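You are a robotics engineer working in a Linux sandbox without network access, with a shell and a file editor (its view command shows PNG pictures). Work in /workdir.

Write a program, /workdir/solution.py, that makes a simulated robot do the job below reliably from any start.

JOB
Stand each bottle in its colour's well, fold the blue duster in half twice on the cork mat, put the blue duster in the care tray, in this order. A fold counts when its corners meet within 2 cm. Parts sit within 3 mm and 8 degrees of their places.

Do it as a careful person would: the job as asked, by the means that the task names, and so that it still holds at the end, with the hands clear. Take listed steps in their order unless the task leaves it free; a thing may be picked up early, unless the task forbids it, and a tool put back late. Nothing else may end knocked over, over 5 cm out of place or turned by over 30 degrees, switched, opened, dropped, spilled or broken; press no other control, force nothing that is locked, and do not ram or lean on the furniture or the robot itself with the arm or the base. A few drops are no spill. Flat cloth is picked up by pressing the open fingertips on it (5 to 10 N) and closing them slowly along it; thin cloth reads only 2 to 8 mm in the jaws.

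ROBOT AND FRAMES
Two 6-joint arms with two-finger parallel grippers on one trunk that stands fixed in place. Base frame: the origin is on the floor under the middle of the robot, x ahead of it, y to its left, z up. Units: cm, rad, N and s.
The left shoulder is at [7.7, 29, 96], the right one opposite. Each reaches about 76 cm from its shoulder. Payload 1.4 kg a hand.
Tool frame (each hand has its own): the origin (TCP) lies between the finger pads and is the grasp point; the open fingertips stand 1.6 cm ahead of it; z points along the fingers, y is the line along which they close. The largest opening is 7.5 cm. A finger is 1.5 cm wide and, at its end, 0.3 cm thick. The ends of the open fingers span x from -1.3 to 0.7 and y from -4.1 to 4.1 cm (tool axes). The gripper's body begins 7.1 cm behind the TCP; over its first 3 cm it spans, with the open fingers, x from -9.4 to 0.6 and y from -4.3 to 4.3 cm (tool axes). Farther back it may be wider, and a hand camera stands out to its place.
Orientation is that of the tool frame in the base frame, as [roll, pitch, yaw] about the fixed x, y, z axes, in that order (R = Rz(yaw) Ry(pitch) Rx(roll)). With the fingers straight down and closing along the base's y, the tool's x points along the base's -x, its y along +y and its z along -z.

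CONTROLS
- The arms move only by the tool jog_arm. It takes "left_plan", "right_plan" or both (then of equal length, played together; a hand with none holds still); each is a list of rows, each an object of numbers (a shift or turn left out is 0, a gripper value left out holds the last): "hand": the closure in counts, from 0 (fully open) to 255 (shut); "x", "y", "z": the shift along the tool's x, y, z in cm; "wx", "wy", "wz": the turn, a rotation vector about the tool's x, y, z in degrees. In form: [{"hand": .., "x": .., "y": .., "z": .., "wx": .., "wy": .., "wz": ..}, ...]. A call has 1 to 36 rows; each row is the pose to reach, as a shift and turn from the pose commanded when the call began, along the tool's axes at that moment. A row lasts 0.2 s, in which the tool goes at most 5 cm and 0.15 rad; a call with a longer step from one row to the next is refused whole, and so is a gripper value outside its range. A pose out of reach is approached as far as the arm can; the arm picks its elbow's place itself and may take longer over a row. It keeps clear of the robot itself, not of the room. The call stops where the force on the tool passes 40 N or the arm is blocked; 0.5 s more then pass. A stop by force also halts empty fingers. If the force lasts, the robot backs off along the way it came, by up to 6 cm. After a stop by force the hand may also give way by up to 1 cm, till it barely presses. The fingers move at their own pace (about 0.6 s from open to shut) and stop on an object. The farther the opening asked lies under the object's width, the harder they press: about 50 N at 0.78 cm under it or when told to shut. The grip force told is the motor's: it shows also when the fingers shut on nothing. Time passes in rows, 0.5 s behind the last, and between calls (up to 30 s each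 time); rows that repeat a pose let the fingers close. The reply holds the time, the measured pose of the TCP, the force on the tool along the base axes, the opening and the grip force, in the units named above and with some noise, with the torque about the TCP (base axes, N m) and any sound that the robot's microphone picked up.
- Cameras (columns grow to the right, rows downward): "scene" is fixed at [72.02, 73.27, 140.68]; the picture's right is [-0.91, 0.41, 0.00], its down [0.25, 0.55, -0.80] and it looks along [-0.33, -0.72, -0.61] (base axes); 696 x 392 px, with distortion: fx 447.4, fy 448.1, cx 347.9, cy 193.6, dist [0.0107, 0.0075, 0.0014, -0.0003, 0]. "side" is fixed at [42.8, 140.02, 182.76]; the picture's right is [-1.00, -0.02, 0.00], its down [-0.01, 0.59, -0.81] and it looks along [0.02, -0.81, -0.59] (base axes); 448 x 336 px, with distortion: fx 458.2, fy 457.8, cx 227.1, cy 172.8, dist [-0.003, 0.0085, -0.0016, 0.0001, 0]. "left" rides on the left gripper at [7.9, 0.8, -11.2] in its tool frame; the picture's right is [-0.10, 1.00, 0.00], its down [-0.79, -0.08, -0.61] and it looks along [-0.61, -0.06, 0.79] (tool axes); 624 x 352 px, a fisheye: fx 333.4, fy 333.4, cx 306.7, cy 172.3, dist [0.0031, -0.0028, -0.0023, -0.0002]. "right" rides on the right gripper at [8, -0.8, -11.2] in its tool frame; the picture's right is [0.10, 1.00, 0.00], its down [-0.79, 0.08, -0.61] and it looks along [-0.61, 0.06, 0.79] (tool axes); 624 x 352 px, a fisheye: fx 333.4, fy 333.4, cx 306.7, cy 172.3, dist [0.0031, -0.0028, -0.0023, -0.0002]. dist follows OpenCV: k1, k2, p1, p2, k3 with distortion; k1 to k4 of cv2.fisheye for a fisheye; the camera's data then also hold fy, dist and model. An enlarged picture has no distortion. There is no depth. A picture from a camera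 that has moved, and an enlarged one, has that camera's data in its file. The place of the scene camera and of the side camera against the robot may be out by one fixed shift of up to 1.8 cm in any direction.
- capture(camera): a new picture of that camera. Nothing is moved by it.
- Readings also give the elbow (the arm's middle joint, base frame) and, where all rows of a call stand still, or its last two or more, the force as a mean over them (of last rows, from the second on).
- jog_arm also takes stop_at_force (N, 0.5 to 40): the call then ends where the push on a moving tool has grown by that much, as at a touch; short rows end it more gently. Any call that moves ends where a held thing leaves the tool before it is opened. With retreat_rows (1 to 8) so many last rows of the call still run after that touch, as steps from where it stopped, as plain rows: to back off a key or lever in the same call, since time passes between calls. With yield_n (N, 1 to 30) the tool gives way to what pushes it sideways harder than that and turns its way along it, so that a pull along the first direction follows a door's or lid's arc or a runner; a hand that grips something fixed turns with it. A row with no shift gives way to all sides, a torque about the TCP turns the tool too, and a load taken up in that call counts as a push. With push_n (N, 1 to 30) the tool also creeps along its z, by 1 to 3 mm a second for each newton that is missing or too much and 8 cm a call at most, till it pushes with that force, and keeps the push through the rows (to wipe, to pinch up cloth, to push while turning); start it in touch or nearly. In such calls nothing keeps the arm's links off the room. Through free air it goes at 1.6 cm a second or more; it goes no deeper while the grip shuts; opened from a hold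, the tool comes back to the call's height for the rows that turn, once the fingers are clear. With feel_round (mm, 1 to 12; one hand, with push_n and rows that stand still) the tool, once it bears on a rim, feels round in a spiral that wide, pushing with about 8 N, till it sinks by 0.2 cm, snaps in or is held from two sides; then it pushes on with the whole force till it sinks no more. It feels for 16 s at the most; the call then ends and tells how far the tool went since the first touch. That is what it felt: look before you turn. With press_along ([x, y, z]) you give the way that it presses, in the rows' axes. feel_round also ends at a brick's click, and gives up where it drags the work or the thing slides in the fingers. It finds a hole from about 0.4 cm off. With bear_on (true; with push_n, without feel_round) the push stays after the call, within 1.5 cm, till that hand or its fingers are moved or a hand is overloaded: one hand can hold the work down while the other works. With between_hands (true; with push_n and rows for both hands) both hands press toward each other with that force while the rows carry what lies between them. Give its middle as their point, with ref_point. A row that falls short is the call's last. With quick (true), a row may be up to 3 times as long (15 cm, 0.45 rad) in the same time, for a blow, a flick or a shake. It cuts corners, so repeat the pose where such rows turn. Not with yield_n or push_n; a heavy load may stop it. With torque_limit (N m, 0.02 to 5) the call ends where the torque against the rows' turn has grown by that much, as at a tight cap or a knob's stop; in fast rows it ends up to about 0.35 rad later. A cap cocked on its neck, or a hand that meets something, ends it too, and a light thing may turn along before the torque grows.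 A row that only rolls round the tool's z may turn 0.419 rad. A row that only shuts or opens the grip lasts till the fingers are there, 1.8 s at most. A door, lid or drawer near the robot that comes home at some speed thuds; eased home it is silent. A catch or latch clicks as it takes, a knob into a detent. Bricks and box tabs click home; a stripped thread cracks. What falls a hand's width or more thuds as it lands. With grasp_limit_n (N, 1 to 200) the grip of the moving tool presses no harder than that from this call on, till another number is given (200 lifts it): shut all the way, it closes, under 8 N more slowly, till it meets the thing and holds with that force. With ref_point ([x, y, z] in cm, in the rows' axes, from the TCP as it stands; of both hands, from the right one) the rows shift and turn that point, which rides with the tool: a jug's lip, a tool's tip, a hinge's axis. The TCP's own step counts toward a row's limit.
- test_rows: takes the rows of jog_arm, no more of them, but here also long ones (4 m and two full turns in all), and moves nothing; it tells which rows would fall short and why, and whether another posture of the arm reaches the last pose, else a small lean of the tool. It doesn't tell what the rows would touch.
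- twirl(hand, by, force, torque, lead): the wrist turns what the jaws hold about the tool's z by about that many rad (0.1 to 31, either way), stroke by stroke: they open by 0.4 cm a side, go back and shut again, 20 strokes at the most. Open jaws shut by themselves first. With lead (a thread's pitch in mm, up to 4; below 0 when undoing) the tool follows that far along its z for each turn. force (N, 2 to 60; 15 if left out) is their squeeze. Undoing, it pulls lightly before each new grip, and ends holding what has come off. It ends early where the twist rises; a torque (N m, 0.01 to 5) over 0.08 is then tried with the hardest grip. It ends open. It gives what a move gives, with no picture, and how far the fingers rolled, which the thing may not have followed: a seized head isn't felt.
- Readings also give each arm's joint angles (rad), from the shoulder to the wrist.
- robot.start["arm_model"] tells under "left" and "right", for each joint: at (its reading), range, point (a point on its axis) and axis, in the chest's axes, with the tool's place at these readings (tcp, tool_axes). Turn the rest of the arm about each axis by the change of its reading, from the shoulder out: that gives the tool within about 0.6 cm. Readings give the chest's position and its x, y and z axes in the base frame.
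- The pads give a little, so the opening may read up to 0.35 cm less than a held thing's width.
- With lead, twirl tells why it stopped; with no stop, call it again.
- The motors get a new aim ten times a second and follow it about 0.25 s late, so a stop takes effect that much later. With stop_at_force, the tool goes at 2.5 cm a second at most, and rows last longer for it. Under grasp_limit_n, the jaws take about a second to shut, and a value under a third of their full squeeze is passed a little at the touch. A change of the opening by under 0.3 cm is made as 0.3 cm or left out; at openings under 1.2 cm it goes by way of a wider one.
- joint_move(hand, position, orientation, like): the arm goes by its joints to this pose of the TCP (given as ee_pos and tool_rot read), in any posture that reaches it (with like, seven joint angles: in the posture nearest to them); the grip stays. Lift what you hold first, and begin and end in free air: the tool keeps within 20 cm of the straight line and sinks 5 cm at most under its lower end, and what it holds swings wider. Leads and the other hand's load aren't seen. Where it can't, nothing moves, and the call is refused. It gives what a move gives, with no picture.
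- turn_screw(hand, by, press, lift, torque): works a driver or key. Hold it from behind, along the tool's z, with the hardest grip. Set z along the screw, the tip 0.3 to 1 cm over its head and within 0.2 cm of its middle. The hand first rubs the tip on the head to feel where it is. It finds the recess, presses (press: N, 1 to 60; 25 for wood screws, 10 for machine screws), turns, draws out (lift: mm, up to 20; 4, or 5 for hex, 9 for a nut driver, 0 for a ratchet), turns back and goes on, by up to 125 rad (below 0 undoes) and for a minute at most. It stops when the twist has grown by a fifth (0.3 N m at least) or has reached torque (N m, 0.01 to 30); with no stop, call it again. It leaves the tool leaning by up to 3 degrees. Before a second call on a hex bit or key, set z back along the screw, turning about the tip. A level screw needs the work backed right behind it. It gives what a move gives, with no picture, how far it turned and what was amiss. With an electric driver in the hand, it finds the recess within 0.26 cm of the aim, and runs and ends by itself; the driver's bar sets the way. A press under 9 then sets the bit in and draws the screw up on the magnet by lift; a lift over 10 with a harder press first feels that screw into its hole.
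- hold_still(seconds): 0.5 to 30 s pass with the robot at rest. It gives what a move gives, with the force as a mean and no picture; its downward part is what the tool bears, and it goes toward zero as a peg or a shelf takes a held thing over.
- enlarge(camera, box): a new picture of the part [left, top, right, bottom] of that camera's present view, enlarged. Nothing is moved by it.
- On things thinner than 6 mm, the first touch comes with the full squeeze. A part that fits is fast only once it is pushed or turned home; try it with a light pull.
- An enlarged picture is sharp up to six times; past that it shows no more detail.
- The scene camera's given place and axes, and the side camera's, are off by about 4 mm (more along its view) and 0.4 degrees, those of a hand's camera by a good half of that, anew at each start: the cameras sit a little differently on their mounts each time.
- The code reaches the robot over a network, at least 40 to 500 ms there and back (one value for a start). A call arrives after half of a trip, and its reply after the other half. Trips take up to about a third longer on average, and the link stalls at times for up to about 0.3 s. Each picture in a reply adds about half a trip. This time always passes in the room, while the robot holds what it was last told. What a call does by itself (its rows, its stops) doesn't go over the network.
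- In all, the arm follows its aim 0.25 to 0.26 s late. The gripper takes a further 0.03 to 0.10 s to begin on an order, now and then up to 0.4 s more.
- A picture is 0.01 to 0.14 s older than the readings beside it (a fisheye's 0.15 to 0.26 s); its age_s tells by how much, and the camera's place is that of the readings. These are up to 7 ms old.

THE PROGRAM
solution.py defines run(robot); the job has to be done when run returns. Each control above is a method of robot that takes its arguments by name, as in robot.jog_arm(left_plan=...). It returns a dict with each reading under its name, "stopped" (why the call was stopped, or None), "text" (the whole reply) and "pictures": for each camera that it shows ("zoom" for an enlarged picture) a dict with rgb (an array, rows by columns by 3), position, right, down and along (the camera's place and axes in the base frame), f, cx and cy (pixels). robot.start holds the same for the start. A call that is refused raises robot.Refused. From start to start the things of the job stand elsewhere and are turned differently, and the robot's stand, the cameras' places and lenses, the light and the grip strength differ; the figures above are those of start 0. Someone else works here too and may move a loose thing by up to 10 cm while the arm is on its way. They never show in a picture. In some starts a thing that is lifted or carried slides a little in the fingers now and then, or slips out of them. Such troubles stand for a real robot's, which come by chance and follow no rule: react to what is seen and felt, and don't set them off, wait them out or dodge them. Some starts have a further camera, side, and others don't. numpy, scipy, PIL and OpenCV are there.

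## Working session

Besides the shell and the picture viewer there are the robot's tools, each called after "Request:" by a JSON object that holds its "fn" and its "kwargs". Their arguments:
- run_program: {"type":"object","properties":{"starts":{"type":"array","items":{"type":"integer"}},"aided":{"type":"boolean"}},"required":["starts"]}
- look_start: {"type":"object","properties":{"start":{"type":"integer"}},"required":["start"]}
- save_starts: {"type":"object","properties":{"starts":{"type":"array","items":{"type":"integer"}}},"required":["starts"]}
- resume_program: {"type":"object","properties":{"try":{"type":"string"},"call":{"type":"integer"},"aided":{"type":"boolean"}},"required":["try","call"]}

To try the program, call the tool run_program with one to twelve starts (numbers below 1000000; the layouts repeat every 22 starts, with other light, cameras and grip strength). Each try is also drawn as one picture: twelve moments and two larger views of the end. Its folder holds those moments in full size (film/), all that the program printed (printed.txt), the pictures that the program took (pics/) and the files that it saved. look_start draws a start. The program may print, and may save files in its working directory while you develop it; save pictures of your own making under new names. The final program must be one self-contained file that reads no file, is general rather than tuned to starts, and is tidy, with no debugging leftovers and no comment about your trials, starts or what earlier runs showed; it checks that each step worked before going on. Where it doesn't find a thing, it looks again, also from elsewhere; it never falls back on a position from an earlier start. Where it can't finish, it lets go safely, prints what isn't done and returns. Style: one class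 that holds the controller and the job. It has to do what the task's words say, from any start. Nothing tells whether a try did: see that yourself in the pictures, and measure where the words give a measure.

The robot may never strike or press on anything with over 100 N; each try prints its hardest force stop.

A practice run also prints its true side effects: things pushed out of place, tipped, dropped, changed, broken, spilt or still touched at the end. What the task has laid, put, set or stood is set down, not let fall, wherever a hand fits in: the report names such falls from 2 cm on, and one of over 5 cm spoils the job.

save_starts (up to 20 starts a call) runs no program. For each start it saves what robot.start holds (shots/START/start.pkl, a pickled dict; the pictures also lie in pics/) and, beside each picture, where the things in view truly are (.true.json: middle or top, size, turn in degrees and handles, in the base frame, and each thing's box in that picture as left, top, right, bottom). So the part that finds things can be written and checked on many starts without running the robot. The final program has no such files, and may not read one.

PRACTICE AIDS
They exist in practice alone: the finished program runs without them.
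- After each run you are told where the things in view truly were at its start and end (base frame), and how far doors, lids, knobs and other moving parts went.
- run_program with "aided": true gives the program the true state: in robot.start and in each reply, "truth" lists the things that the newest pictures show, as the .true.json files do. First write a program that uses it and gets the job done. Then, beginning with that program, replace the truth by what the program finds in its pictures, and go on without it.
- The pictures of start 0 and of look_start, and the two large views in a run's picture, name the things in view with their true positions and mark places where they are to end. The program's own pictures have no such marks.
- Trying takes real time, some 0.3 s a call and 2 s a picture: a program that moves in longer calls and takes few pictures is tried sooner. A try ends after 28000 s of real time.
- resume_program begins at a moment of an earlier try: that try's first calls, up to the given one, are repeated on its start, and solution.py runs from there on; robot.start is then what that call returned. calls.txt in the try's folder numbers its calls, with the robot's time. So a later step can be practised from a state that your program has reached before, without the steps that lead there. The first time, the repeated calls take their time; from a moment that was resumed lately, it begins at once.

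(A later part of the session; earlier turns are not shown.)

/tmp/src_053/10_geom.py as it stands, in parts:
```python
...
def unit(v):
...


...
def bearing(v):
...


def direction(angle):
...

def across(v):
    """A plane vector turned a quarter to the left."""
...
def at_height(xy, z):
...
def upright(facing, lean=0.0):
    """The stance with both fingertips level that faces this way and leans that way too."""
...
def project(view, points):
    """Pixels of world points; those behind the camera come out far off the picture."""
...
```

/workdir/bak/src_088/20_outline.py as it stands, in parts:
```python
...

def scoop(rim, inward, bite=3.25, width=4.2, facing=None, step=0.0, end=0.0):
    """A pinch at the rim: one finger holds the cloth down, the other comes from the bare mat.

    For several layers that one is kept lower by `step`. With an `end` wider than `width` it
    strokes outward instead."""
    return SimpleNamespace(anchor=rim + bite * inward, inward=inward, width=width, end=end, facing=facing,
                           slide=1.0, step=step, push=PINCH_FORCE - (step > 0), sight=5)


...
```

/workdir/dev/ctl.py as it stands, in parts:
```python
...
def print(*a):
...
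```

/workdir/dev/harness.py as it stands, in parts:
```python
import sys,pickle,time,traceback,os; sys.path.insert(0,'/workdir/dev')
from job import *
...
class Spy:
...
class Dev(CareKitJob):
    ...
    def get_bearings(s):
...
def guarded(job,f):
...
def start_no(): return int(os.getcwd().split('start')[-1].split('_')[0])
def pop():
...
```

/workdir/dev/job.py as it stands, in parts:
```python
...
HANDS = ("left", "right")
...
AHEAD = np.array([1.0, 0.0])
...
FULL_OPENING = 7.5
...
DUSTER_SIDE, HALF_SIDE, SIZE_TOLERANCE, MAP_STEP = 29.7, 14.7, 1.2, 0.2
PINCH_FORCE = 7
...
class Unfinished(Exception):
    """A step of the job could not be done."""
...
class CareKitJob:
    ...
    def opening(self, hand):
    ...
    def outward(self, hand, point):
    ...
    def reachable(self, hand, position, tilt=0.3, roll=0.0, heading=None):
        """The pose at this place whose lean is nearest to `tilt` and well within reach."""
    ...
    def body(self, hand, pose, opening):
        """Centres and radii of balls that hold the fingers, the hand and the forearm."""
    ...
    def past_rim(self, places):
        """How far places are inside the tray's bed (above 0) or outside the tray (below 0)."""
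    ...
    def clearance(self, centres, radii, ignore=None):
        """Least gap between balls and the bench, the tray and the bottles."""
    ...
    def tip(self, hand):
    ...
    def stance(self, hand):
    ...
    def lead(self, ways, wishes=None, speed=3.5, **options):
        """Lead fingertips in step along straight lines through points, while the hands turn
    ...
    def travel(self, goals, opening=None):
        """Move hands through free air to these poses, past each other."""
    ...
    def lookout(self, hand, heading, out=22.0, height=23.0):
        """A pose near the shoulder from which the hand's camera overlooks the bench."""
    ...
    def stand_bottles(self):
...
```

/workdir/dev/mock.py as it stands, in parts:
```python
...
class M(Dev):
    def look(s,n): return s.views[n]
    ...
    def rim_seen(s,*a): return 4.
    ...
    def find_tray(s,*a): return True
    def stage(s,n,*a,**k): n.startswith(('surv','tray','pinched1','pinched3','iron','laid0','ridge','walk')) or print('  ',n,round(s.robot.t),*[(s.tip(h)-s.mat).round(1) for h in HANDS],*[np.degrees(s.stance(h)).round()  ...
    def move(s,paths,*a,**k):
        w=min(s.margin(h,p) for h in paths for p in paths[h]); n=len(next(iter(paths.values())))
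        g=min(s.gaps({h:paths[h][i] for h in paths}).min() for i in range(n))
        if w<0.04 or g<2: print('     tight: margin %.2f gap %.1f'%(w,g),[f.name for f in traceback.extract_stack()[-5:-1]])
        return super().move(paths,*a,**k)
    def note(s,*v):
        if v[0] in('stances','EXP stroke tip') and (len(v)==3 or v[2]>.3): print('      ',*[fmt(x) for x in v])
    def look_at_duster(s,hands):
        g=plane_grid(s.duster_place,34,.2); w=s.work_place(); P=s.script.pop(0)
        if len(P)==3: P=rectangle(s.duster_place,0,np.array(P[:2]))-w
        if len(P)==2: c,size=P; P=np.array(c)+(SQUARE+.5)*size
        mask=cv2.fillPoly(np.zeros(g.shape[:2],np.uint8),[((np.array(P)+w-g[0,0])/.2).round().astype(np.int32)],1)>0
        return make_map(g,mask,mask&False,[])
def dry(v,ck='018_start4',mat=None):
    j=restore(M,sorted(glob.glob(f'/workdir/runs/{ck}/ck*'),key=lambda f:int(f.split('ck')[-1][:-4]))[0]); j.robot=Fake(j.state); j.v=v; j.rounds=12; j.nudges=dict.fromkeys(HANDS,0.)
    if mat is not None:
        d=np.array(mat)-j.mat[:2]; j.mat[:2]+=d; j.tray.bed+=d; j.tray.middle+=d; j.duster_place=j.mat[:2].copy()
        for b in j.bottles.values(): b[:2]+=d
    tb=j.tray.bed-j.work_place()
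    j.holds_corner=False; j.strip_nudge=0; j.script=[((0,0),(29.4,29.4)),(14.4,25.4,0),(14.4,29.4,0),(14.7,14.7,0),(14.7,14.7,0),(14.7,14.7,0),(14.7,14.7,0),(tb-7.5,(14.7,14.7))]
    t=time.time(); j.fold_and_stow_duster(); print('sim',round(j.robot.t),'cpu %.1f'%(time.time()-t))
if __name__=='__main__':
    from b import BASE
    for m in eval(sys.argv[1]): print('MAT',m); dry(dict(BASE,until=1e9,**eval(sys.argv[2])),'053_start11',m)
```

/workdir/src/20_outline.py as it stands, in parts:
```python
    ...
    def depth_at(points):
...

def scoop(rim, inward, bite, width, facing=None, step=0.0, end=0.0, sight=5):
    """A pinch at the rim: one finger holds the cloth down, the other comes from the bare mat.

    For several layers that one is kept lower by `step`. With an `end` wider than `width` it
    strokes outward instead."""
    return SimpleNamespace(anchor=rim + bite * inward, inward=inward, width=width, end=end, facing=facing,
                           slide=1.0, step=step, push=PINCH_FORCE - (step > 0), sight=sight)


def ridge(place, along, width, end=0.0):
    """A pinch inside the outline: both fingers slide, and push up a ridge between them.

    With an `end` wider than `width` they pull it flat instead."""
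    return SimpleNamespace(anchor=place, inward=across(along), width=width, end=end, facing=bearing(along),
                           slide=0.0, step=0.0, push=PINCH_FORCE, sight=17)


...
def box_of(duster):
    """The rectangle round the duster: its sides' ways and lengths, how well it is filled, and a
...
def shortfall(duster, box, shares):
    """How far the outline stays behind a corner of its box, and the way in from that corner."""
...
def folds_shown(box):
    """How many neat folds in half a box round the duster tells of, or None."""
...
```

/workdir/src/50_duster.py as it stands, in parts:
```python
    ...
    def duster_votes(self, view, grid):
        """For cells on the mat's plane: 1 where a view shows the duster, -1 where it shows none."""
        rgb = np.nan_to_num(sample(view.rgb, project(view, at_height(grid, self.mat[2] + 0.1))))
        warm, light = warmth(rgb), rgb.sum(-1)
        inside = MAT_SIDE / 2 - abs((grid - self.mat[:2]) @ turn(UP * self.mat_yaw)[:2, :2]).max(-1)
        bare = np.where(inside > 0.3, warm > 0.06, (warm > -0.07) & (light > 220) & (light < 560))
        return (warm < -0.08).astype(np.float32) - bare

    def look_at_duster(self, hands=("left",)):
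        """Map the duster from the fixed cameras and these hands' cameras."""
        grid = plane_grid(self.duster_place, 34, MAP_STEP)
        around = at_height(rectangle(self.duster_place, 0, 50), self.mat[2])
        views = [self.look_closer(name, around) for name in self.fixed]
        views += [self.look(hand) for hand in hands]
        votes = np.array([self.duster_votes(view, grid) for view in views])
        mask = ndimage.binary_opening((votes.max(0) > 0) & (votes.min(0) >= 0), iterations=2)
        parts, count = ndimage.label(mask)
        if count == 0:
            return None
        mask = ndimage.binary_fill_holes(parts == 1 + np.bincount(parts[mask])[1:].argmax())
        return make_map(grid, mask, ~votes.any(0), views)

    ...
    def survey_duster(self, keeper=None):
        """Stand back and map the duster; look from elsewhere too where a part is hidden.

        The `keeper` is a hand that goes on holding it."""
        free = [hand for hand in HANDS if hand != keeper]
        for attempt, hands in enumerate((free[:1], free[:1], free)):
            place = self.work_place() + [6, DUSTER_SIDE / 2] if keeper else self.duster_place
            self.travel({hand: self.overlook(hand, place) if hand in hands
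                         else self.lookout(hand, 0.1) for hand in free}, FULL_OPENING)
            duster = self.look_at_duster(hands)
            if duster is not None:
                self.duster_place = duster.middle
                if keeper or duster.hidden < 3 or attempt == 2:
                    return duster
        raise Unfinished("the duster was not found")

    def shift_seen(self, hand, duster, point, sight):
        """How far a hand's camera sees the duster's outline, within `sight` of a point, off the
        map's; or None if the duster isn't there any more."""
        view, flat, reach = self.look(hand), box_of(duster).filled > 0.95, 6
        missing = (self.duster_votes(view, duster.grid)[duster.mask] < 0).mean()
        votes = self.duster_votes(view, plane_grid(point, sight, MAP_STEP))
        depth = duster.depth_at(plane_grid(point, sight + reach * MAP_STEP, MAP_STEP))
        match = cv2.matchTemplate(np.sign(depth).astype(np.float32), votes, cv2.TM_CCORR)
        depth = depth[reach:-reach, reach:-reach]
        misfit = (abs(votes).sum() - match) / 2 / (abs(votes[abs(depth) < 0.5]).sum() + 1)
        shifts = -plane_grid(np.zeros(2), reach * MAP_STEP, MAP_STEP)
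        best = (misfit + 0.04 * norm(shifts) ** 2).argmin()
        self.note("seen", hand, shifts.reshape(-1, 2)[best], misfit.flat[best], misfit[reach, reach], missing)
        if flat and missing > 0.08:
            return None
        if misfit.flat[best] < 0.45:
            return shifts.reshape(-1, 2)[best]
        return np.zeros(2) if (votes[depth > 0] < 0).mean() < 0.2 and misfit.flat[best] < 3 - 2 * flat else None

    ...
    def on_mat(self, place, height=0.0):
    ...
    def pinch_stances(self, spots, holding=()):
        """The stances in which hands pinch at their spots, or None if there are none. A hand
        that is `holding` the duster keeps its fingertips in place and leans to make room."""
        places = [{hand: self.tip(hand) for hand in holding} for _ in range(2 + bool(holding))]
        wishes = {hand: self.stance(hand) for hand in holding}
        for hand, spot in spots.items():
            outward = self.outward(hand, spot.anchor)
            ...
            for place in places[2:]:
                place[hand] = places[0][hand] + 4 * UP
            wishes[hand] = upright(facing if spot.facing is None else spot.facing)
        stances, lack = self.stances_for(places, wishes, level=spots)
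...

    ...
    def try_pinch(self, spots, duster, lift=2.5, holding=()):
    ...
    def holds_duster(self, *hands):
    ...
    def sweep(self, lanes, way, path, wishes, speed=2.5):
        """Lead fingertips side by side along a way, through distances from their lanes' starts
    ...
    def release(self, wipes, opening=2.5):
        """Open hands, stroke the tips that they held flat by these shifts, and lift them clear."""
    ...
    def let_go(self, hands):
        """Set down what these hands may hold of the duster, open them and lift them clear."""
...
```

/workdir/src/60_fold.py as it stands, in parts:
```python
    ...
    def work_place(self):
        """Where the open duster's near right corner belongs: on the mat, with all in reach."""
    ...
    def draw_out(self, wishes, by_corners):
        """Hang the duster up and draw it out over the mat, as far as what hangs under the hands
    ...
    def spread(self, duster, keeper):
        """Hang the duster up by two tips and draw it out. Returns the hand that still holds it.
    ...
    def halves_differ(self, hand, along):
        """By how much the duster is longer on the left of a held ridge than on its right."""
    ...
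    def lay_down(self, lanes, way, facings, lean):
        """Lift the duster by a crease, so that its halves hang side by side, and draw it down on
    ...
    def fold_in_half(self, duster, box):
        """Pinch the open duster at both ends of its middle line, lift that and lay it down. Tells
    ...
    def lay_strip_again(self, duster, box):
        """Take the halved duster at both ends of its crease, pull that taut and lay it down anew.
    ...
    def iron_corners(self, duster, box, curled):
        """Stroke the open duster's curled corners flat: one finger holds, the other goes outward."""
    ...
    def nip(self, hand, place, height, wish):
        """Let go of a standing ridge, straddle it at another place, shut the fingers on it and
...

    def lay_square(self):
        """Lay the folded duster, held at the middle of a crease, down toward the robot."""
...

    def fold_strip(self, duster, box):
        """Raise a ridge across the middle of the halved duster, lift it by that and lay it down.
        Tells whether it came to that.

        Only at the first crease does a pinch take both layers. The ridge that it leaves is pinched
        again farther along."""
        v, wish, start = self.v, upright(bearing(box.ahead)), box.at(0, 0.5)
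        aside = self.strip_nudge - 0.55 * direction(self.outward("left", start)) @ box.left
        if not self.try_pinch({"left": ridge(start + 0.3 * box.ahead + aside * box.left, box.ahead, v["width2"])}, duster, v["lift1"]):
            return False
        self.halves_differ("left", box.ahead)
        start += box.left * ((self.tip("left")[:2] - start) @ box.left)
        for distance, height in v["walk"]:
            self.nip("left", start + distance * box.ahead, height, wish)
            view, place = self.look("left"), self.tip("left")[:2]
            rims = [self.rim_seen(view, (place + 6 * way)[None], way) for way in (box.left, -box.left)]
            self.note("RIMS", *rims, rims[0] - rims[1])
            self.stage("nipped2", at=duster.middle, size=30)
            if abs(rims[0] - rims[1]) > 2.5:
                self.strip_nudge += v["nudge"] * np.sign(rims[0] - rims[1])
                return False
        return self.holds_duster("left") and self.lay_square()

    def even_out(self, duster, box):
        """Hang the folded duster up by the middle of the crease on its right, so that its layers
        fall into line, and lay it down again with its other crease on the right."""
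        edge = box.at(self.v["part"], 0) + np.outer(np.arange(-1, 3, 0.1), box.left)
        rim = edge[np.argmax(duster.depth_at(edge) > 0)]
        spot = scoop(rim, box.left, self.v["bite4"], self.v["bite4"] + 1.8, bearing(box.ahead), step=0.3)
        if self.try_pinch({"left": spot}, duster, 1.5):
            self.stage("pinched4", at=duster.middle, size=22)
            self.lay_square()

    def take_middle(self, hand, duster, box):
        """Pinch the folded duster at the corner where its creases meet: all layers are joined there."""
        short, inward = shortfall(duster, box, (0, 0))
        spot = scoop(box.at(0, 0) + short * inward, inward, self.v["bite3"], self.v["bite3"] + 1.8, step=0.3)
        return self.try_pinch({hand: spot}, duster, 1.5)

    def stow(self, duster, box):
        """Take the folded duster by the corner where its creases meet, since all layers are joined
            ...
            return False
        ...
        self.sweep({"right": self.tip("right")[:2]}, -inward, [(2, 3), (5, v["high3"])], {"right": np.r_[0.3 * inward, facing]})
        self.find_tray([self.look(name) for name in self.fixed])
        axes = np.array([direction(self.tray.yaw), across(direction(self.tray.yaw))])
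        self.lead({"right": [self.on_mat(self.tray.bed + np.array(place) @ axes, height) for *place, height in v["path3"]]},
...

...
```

```bash
cd /workdir; cp -r src bak/src_094; python3 - <<'E'
import re
def sub(fn,a,b,n=1):
    s=open(fn).read(); assert s.count(a)>=1,(fn,a); open(fn,'w').write(s.replace(a,b))
f='src/20_outline.py'
sub(f,'''                           slide=1.0, step=step, push=PINCH_FORCE - (step > 0), sight=sight)''','''                           slide=1.0, step=step, push=PINCH_FORCE - (step > 0), sight=5, lean=np.zeros(2))''')
sub(f,'step=0.0, end=0.0, sight=5):','step=0.0, end=0.0):')
sub(f,'''def ridge(place, along, width, end=0.0):
    """A pinch inside the outline: both fingers slide, and push up a ridge between them.

    With an `end` wider than `width` they pull it flat instead."""''','''def ridge(place, along, width, end=0.0, lean=0.0):
    """A pinch in which both fingers slide, and push up a ridge between them. The hand may `lean`
    along it, and the fingers may stop at an opening `end`."""''')
sub(f,'push=PINCH_FORCE, sight=17)','push=PINCH_FORCE, sight=17, lean=lean * along)')
f='src/50_duster.py'
sub(f,'wishes[hand] = upright(facing if spot.facing is None else spot.facing)','wishes[hand] = np.r_[spot.lean, facing if spot.facing is None else spot.facing]')
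sub(f,'''    def look_at_duster(self, hands=("left",)):
        """Map the duster from the fixed cameras and these hands' cameras."""''','''    def look_at_duster(self, hands, fixed):
        """Map the duster from the cameras of these hands and these fixed ones."""''')
sub(f,'for name in self.fixed]\n        views +=','for name in fixed]\n        views +=')
sub(f,'self.look_at_duster(hands)','self.look_at_duster(hands, self.fixed)')
sub(f,'''[duster.mask] < 0).mean()''','''[duster.depth_at(duster.grid) > 0.8] < 0).mean()''')
sub(f,'missing > 0.08','missing > 0.045')
sub(f,'''project(view, at_height(grid, self.mat[2] + 0.1))''','''project(view, at_height(grid, self.mat[2] + 0.1 + 0.4 * (self.past_rim(grid) > 0)))''')
f='src/60_fold.py'
s=open(f).read()
i=s.index('    def lay_square'); s=s[:i]+'''    def fold_strip(self, duster, box):
        """Raise a ridge across the middle of the halved duster, lift it by that and lay it down.
        Tells whether it came to that.

        Only at the first crease does a pinch take both layers. The ridge that it leaves is pinched
        again farther along."""
        v, start = self.v, box.at(0, 0.5)
        aside = self.strip_nudge - 0.3 * direction(self.outward("left", start)) @ box.left
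        if not self.try_pinch({"left": ridge(start + 0.3 * box.ahead + aside * box.left, box.ahead, v["width2"])}, duster, v["lift1"]):
            return False
        self.halves_differ("left", box.ahead)
        start += box.left * ((self.tip("left")[:2] - start) @ box.left)
        self.nip("left", start + v["walk"][0] * box.ahead, v["walk"][1], upright(bearing(box.ahead)))
        view, place = self.look("left"), self.tip("left")[:2]
        rims = [self.rim_seen(view, (place + 6 * way)[None], way) for way in (box.left, -box.left)]
        self.note("RIMS", *rims, rims[0] - rims[1])
        self.stage("nipped2", at=duster.middle, size=30)
        if abs(rims[0] - rims[1]) > 1.7:
            self.strip_nudge += 0.2 * np.sign(rims[0] - rims[1])
            return False
        end = np.minimum(self.work_place() + v["end2"], self.mat[:2] + [-1.5, 5])
        return self.holds_duster("left") and self.lay_down({"left": end}, AHEAD, {"left": np.pi / 2}, v["lean2"])

    def take_middle(self, hand, duster, box):
        """Pinch the folded duster at the corner where its creases meet: all layers are joined there."""
        short, inward = shortfall(duster, box, (0, 0))
        spot = scoop(box.at(0, 0) + short * inward, inward, self.v["bite3"], self.v["bite3"] + 1.8, step=0.3)
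        return self.try_pinch({hand: spot}, duster, 1.5)

    def draw_even(self, duster, box):
        """Draw the folded duster along the mat by the corner where its creases meet, which pulls
        the slack out of its layers."""
        self.travel({"right": self.lookout("right", -0.5)})
        if self.take_middle("left", duster, box):
            way = unit(box.ahead + box.left)
            end = self.tip("left")[:2] - 12 * way
            self.sweep({"left": end}, way, self.v["even"], {"left": np.r_[0.6 * way, self.stance("left")[2]]})
            self.stage("laid3")
            self.release({"left": -1.2 * way}, 3.0)
            self.duster_place = end + 9 * way

    def square_up(self, hand, duster, box, end, inset):
        """Push the folded duster's free corners together from both sides."""
        way = unit(box.ahead + box.left)
        spot = ridge(box.at(1, 1) - inset * way, way, 7.0, end, 0.65 * (hand == "right"))
        self.try_pinch({hand: spot}, duster, 0.5)
        self.stage("gathered", at=box.at(1, 1), size=14)
        self.release({hand: np.zeros(2)}, 4.0)

    def tuck(self, hand, duster, box):
        short, inward = shortfall(duster, box, (1, 1))
        self.try_pinch({hand: scoop(box.at(1, 1) + short * inward, inward, 3.0, 4.6, step=0.3, end=1.5)}, duster, 3.0)

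    def stow(self, duster, box):
        """Take the folded duster by the corner where its creases meet, since all layers are joined
        there, and draw it over the rim into the tray. Tells whether it came to that."""
        v, inward = self.v, unit(box.ahead + box.left)
        if not self.take_middle("right", duster, box):
            return False
        self.stage("pinched3", at=duster.middle, size=22)
        facing = self.stance("right")[2]
        self.sweep({"right": self.tip("right")[:2]}, -inward, [(2, 3), (4, v["high3"])], {"right": np.r_[0.3 * inward, facing]})
        self.find_tray([self.look(name) for name in self.fixed])
        axes = np.array([direction(self.tray.yaw), across(direction(self.tray.yaw))])
        self.lead({"right": [self.on_mat(self.tray.bed + np.array(place) @ axes, height) for *place, height in v["path3"]]},
                  {"right": np.r_[v["lean3"] * unit(axes.sum(0)), self.tray.yaw - np.pi / 4]}, 2.5)
        self.duster_place = self.tray.bed
        self.stage("in3")
        self.release({"right": -v["wipe3"] * unit(axes.sum(0))}, 3.0)
        return True

    def look_into_tray(self):
        self.travel({"right": self.reachable("right", at_height(self.tray.bed - [12, 0], self.bench + 22), 0.0)}, FULL_OPENING)
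        return self.look_at_duster(["right"], [])

    def take_out(self, duster):
        """Lift the duster out of the tray and lay it on the mat."""
        self.travel({"left": self.lookout("left", 0.1)})
        if self.try_pinch({"right": ridge(duster.middle, direction(self.tray.yaw), 5.0, lean=0.4)}, duster):
            self.lead({"right": [self.on_mat(duster.middle - [3, 0], 26)]})
            self.draw_out({"right": upright(0.4)}, False)

    def fold_and_stow_duster(self):
        folds, keeper, ironed, relaid, todo = 0, None, False, 0, []
        for _ in range(self.rounds):
            if self.state["t"] > self.v["until"] + 80 * folds:
                break
            if not keeper:
                self.let_go(HANDS)
            duster = self.survey_duster(keeper)
            box = box_of(duster)
            shown = folds_shown(box)
            shorts = {shares: shortfall(duster, box, shares)[0] for shares in ((1, 1), (1, 0), (0, 1), (0, 0))}
            curled = [shares for shares, short in shorts.items() if short > (1.8 if shares == (1, 0) else 1.0)]
            self.note("BOX", folds, keeper, shown, box.at(0, 0) - self.mat[:2], np.degrees(bearing(box.ahead)), box.size, box.filled, np.array(list(shorts.values())), self.state["t"])
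            self.stage("survey%d" % folds, at=duster.middle, size=32 if folds < 2 else 20)
            if keeper and duster.area > 0.7 * DUSTER_SIDE ** 2:
                keeper = None
            elif not keeper and self.past_rim(duster.middle) > 0:
                folds = 0
                self.take_out(self.look_into_tray())
            elif folds == 2 and box.size.max() < 19 and todo:
                op = todo.pop(0)
                self.note("OP", op)
                if op == "drag":
                    self.draw_even(duster, box)
                elif op == "tuck":
                    self.tuck("left", duster, box)
                else:
                    self.square_up("left", duster, box, *op)
            elif folds == 2 and box.size.max() < 19:
                if self.stow(duster, box):
                    for op in self.v["tray"] + [None]:
                        duster = self.look_into_tray()
                        box = box_of(duster)
                        self.note("BOX tray", box.at(0.5, 0.5) - self.tray.bed, np.degrees(bearing(box.ahead)), box.size, box.filled,
                                  np.array([shortfall(duster, box, shares)[0] for shares in shorts]), self.state["t"])
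                        self.stage("tray", at=self.tray.bed, size=26)
                        self.note("OP", op)
                        if op and self.past_rim(duster.middle) > 0:
                            self.square_up("right", duster, box, *op)
                    if self.state["t"] > self.v["until"] - 60:
                        return
                    folds = 0
            elif folds == 1 and shown == 1 and box.filled > 0.985 and max(shorts.values()) < 1.5:
                folds = 1 + self.fold_strip(duster, box)
                todo = list(self.v["mat"])
            elif folds == 1 and abs(box.size[0] - HALF_SIDE) < 1.5 and box.size[1] > 20 and relaid < 3:
                relaid += 1
                self.lay_strip_again(duster, box)
            elif shown == 0 and not keeper and curled and not ironed:
                self.iron_corners(duster, box, curled)
                ironed = True
            elif shown == 0 and not keeper and max(shorts.values()) < 2.2:
                folds = int(self.fold_in_half(duster, box))
            else:
                folds, ironed, relaid, keeper = 0, False, 0, self.spread(duster, keeper)
        raise Unfinished("the duster could not be folded and put in the tray")
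'''
open(f,'w').write(s)
E
cat > dev/b.py <<'E'
import sys; sys.path.insert(0,'/workdir/dev')
from harness import *
BASE=dict(bite0=2.6,bite=2.2,lean0=.6,wipe0=1.5,nudge=.3,out1=5.,lean1=.7,lay1=[(21,16),(19,13),(11,11),(6,7),(2.5,4),(0,2.5)],
  width2=6.,walk=(6.5,1.1),lift1=2.5,lift2=1.,end2=(9,21),lean2=.9,even=[(10,3),(6,4),(0,2.4)],mat=[],tray=[],
  bite3=2.4,high3=6.,path3=[(0,14,7),(0,6,6.5),(-1.5,0,5),(-4,-4,3.6),(-6.2,-6.2,2.6)],lean3=.5,wipe3=1.2,until=760)
ORDER=[232,233,234,235,236,237,238,239,240,241,246,250]
def variant(st):
    v=dict(BASE); i=ORDER.index(st)
    v.update([dict(mat=['drag',(0,2.4),'tuck'],tray=[(0,2.4)]),dict(mat=[(0,2.4),'drag',(0,3.2)],tray=[(0,3.2)]),dict(mat=['drag',(1.5,2.6),(0,2.6)],tray=[(1.5,2.6),(0,2.6)])][i%3])
    return v
def run(robot):
    j=Dev(Spy(robot)); st=start_no(); j.rounds=40; j.v=variant(st); j.note('VARIANT',{k:x for k,x in j.v.items() if x!=BASE.get(k)})
    def f():
        j.get_bearings()
        j.stand_bottles()
        j.note('BOTTLES done',j.state['t'])
        j.fold_and_stow_duster()
    guarded(j,f)
E
grep -n "def at_height" -A6 src/10_geom.py; grep -n "def upright" -A5 src/10_geom.py
sed -i 's/def look_at_duster(s,hands):/def look_at_duster(s,hands,fixed):/' dev/mock.py
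python3 - <<'E'
s=open('/workdir/dev/mock.py').read()
s=s.replace("j.rounds=12","j.rounds=14")
s=s.replace("(14.7,14.7,0),(14.7,14.7,0),(14.7,14.7,0),(14.7,14.7,0),(tb-7.5,(14.7,14.7))]","(14.7,14.7,0),(14.7,14.7,0),(14.7,14.7,0),(14.7,14.7,0),*[(tb-7.8,(14.7,14.7))]*4,(14.7,14.7,0)]")
s=s.replace("t=time.time(); j.fold_and_stow_duster(); print","t=time.time()\n    try: j.fold_and_stow_duster()\n    except IndexError: pass\n    print")
s=s.replace("if w<0.04 or g<2:","c=min(s.clearance(*[a[2:5].tolist()+a[7:].tolist() and np.r_[a[2:5],a[7:]] for a in s.body(h,p,s.opening(h))]) for h in paths for p in paths[h])\n        if c<.5: print('     close %.1f'%c,[f.name for f in traceback.extract_stack()[-5:-1]])\n        if w<0.04 or g<2:")
open('/workdir/dev/mock.py','w').write(s)
E
sh dev/build.sh; cd dev; python3 mock.py "[(58,22.5),(58,7.5),(43,12.5),(48,7.5)]" "dict(mat=['drag',(0,2.4),'tuck'],tray=[(0,2.4)])" 2>&1 | cut -c1-170
```

```text
38:def at_height(xy, z):
39-    xy = np.asarray(xy, float)[..., :2]
40-    return np.concatenate([xy, np.broadcast_to(z, xy.shape[:-1])[..., None]], -1)
41-
42-
43-def rectangle(centre, yaw, size):
44-    """Corners of a rectangle in the plane, counter-clockwise."""
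63:def upright(facing, lean=0.0):
64-    """The stance with both fingertips level that faces this way and leans that way too."""
65-    return np.r_[lean * direction(facing), facing]
66-
67-
68-def gaps_between(first, second):
MAT (58, 22.5)
   hung1 25 [ 6.4  7.7 16. ] [  6.4 -17.5  16. ] [ 21.  -1. -92.] [41. 22. 95.]
   laid1 29 [-14.6   7.7   2.5] [-14.6 -17.5   2.5] [ 40.  -0. -90.] [40. -0. 90.]
   hung1 59 [ 6.4  5.9 16. ] [  6.4 -15.7  16. ] [ 22.  -1. -92.] [42. 24. 96.]
   laid1 62 [-14.6   5.9   2.5] [-14.6 -15.7   2.5] [ 37.  -5. -89.] [42.  4. 94.]
   nipped2 89 [-10.   -4.8   2.1] [-30.3 -50.3  21.1] [-0. -0.  0.] [0. 0. 6.]
   hung2 95 [10.4  1.2 16. ] [-30.3 -50.3  21.1] [29. -1. 93.] [0. 0. 6.]
   laid2 98 [-10.6   1.2   2.5] [-30.3 -50.3  21.1] [52. -0. 90.] [0. 0. 6.]
   laid3 122 [-19.5 -13.    2.4] [-32.9 -63.   21.1] [ 24.  24. -45.] [ -0.   0. -29.]
   gathered 141 [-7.4 -0.9  1.7] [-30.3 -50.3  21.1] [ 0. -0. 45.] [0. 0. 6.]
   in3 183 [-30.9  -0.2  27.4] [-14.6 -50.    2.6] [ 10.  -4. -20.] [ 19.  21. -43.]
   gathered 202 [-30.9  -0.2  27.4] [ -3.5 -38.4   1.7] [ 10.  -4. -20.] [26. 26. 45.]
sim 291 cpu 6.2
MAT (58, 7.5)
   hung1 25 [ 6.4  7.7 16. ] [  6.4 -17.5  16. ] [ 28.  -6. -93.] [30.  8. 93.]
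   laid1 28 [-14.6   7.7   2.5] [-14.6 -17.5   2.5] [ 40.  -1. -90.] [40.  1. 90.]
   hung1 58 [ 6.4  5.8 16. ] [  6.4 -15.6  16. ] [ 29.  -7. -93.] [31.  9. 94.]
   laid1 62 [-14.6   5.8   2.5] [-14.6 -15.6   2.5] [ 38.  -8. -90.] [42.  7. 92.]
   nipped2 88 [-10.   -4.6   2.1] [-30.3 -35.3  21.1] [6. 0. 0.] [0. 0. 6.]
   hung2 95 [10.4  1.2 16. ] [-30.3 -35.3  21.1] [34. -7. 94.] [0. 0. 6.]
   laid2 98 [-10.6   1.2   2.5] [-30.3 -35.3  21.1] [52. -0. 90.] [0. 0. 6.]
   laid3 122 [-19.4 -13.    2.4] [-32.9 -48.   21.1] [ 29.  17. -45.] [ -0.   0. -29.]
   gathered 140 [-7.4 -0.9  1.7] [-30.3 -35.3  21.1] [ 2.  2. 45.] [0. 0. 6.]
   in3 182 [-28.2   4.7  27.4] [-14.6 -50.    2.6] [  8.  -6. -37.] [ 19.  21. -43.]
   gathered 200 [-28.2   4.7  27.4] [ -3.5 -38.4   1.7] [  8.  -6. -37.] [26. 26. 45.]
sim 288 cpu 8.0
MAT (43, 12.5)
   hung1 25 [17.   7.7 16. ] [ 17.  -17.5  16. ] [ 16.  -1. -93.] [26.  8. 93.]
   laid1 29 [-4.   7.7  2.5] [ -4.  -17.5   2.5] [ 40.  -2. -90.] [40.  2. 90.]
   hung1 59 [17.   5.8 16. ] [ 17.  -15.6  16. ] [ 17.  -2. -94.] [28. 10. 92.]
   laid1 63 [-4.   5.8  2.5] [ -4.  -15.6   2.5] [ 37.  -7. -89.] [43.  6. 91.]
   nipped2 89 [ 0.7 -4.7  2.1] [-15.3 -40.3  21.1] [-0. -0.  0.] [0. 0. 6.]
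   hung2 95 [19.5  1.2 16. ] [-15.3 -40.3  21.1] [20. -2. 91.] [0. 0. 6.]
   laid2 99 [-1.5  1.2  2.5] [-15.3 -40.3  21.1] [52. -0. 90.] [0. 0. 6.]
   laid3 123 [-10.3 -13.    2.4] [-17.9 -53.   21.1] [ 24.  24. -45.] [ -0.   0. -29.]
   gathered 141 [ 1.8 -0.9  1.7] [-15.3 -40.3  21.1] [ 0. -0. 45.] [0. 0. 6.]
   in3 182 [-19.2   4.5  27.4] [-14.6 -50.    2.6] [  8.  -6. -36.] [ 13.  21. -45.]
   gathered 200 [-19.2   4.5  27.4] [ -3.5 -38.4   1.7] [  8.  -6. -36.] [26. 26. 45.]
sim 289 cpu 7.3
MAT (48, 7.5)
   hung1 25 [12.   7.7 16. ] [ 12.  -17.5  16. ] [ 20.  -3. -92.] [22.  5. 92.]
   laid1 29 [-9.   7.7  2.5] [ -9.  -17.5   2.5] [ 40.  -3. -90.] [40.  2. 90.]
   hung1 59 [12.   5.8 16. ] [ 12.  -15.6  16. ] [ 21.  -5. -90.] [23.  7. 92.]
   laid1 63 [-9.   5.8  2.5] [ -9.  -15.6   2.5] [ 38.  -9. -89.] [42.  8. 90.]
   nipped2 89 [-4.3 -4.6  2.1] [-20.3 -35.3  21.1] [-0.  0. -0.] [0. 0. 6.]
   hung2 95 [16.   1.2 16. ] [-20.3 -35.3  21.1] [25. -5. 92.] [0. 0. 6.]
   laid2 99 [-5.   1.2  2.5] [-20.3 -35.3  21.1] [52. -0. 88.] [0. 0. 6.]
   laid3 123 [-13.8 -13.    2.4] [-22.9 -48.   21.1] [ 26.  20. -45.] [ -0.   0. -29.]
   gathered 141 [-1.7 -0.9  1.7] [-20.3 -35.3  21.1] [ 0. -0. 45.] [0. 0. 6.]
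   in3 182 [-21.9   5.5  27.4] [-14.6 -50.    2.6] [  8.  -7. -40.] [ 19.  21. -43.]
   gathered 201 [-21.9   5.5  27.4] [ -3.5 -38.4   1.7] [  8.  -7. -40.] [26. 26. 45.]
sim 289 cpu 7.2
```

```bash
cd /workdir; cp dev/b.py solution.py
```

```text
(no output)
```

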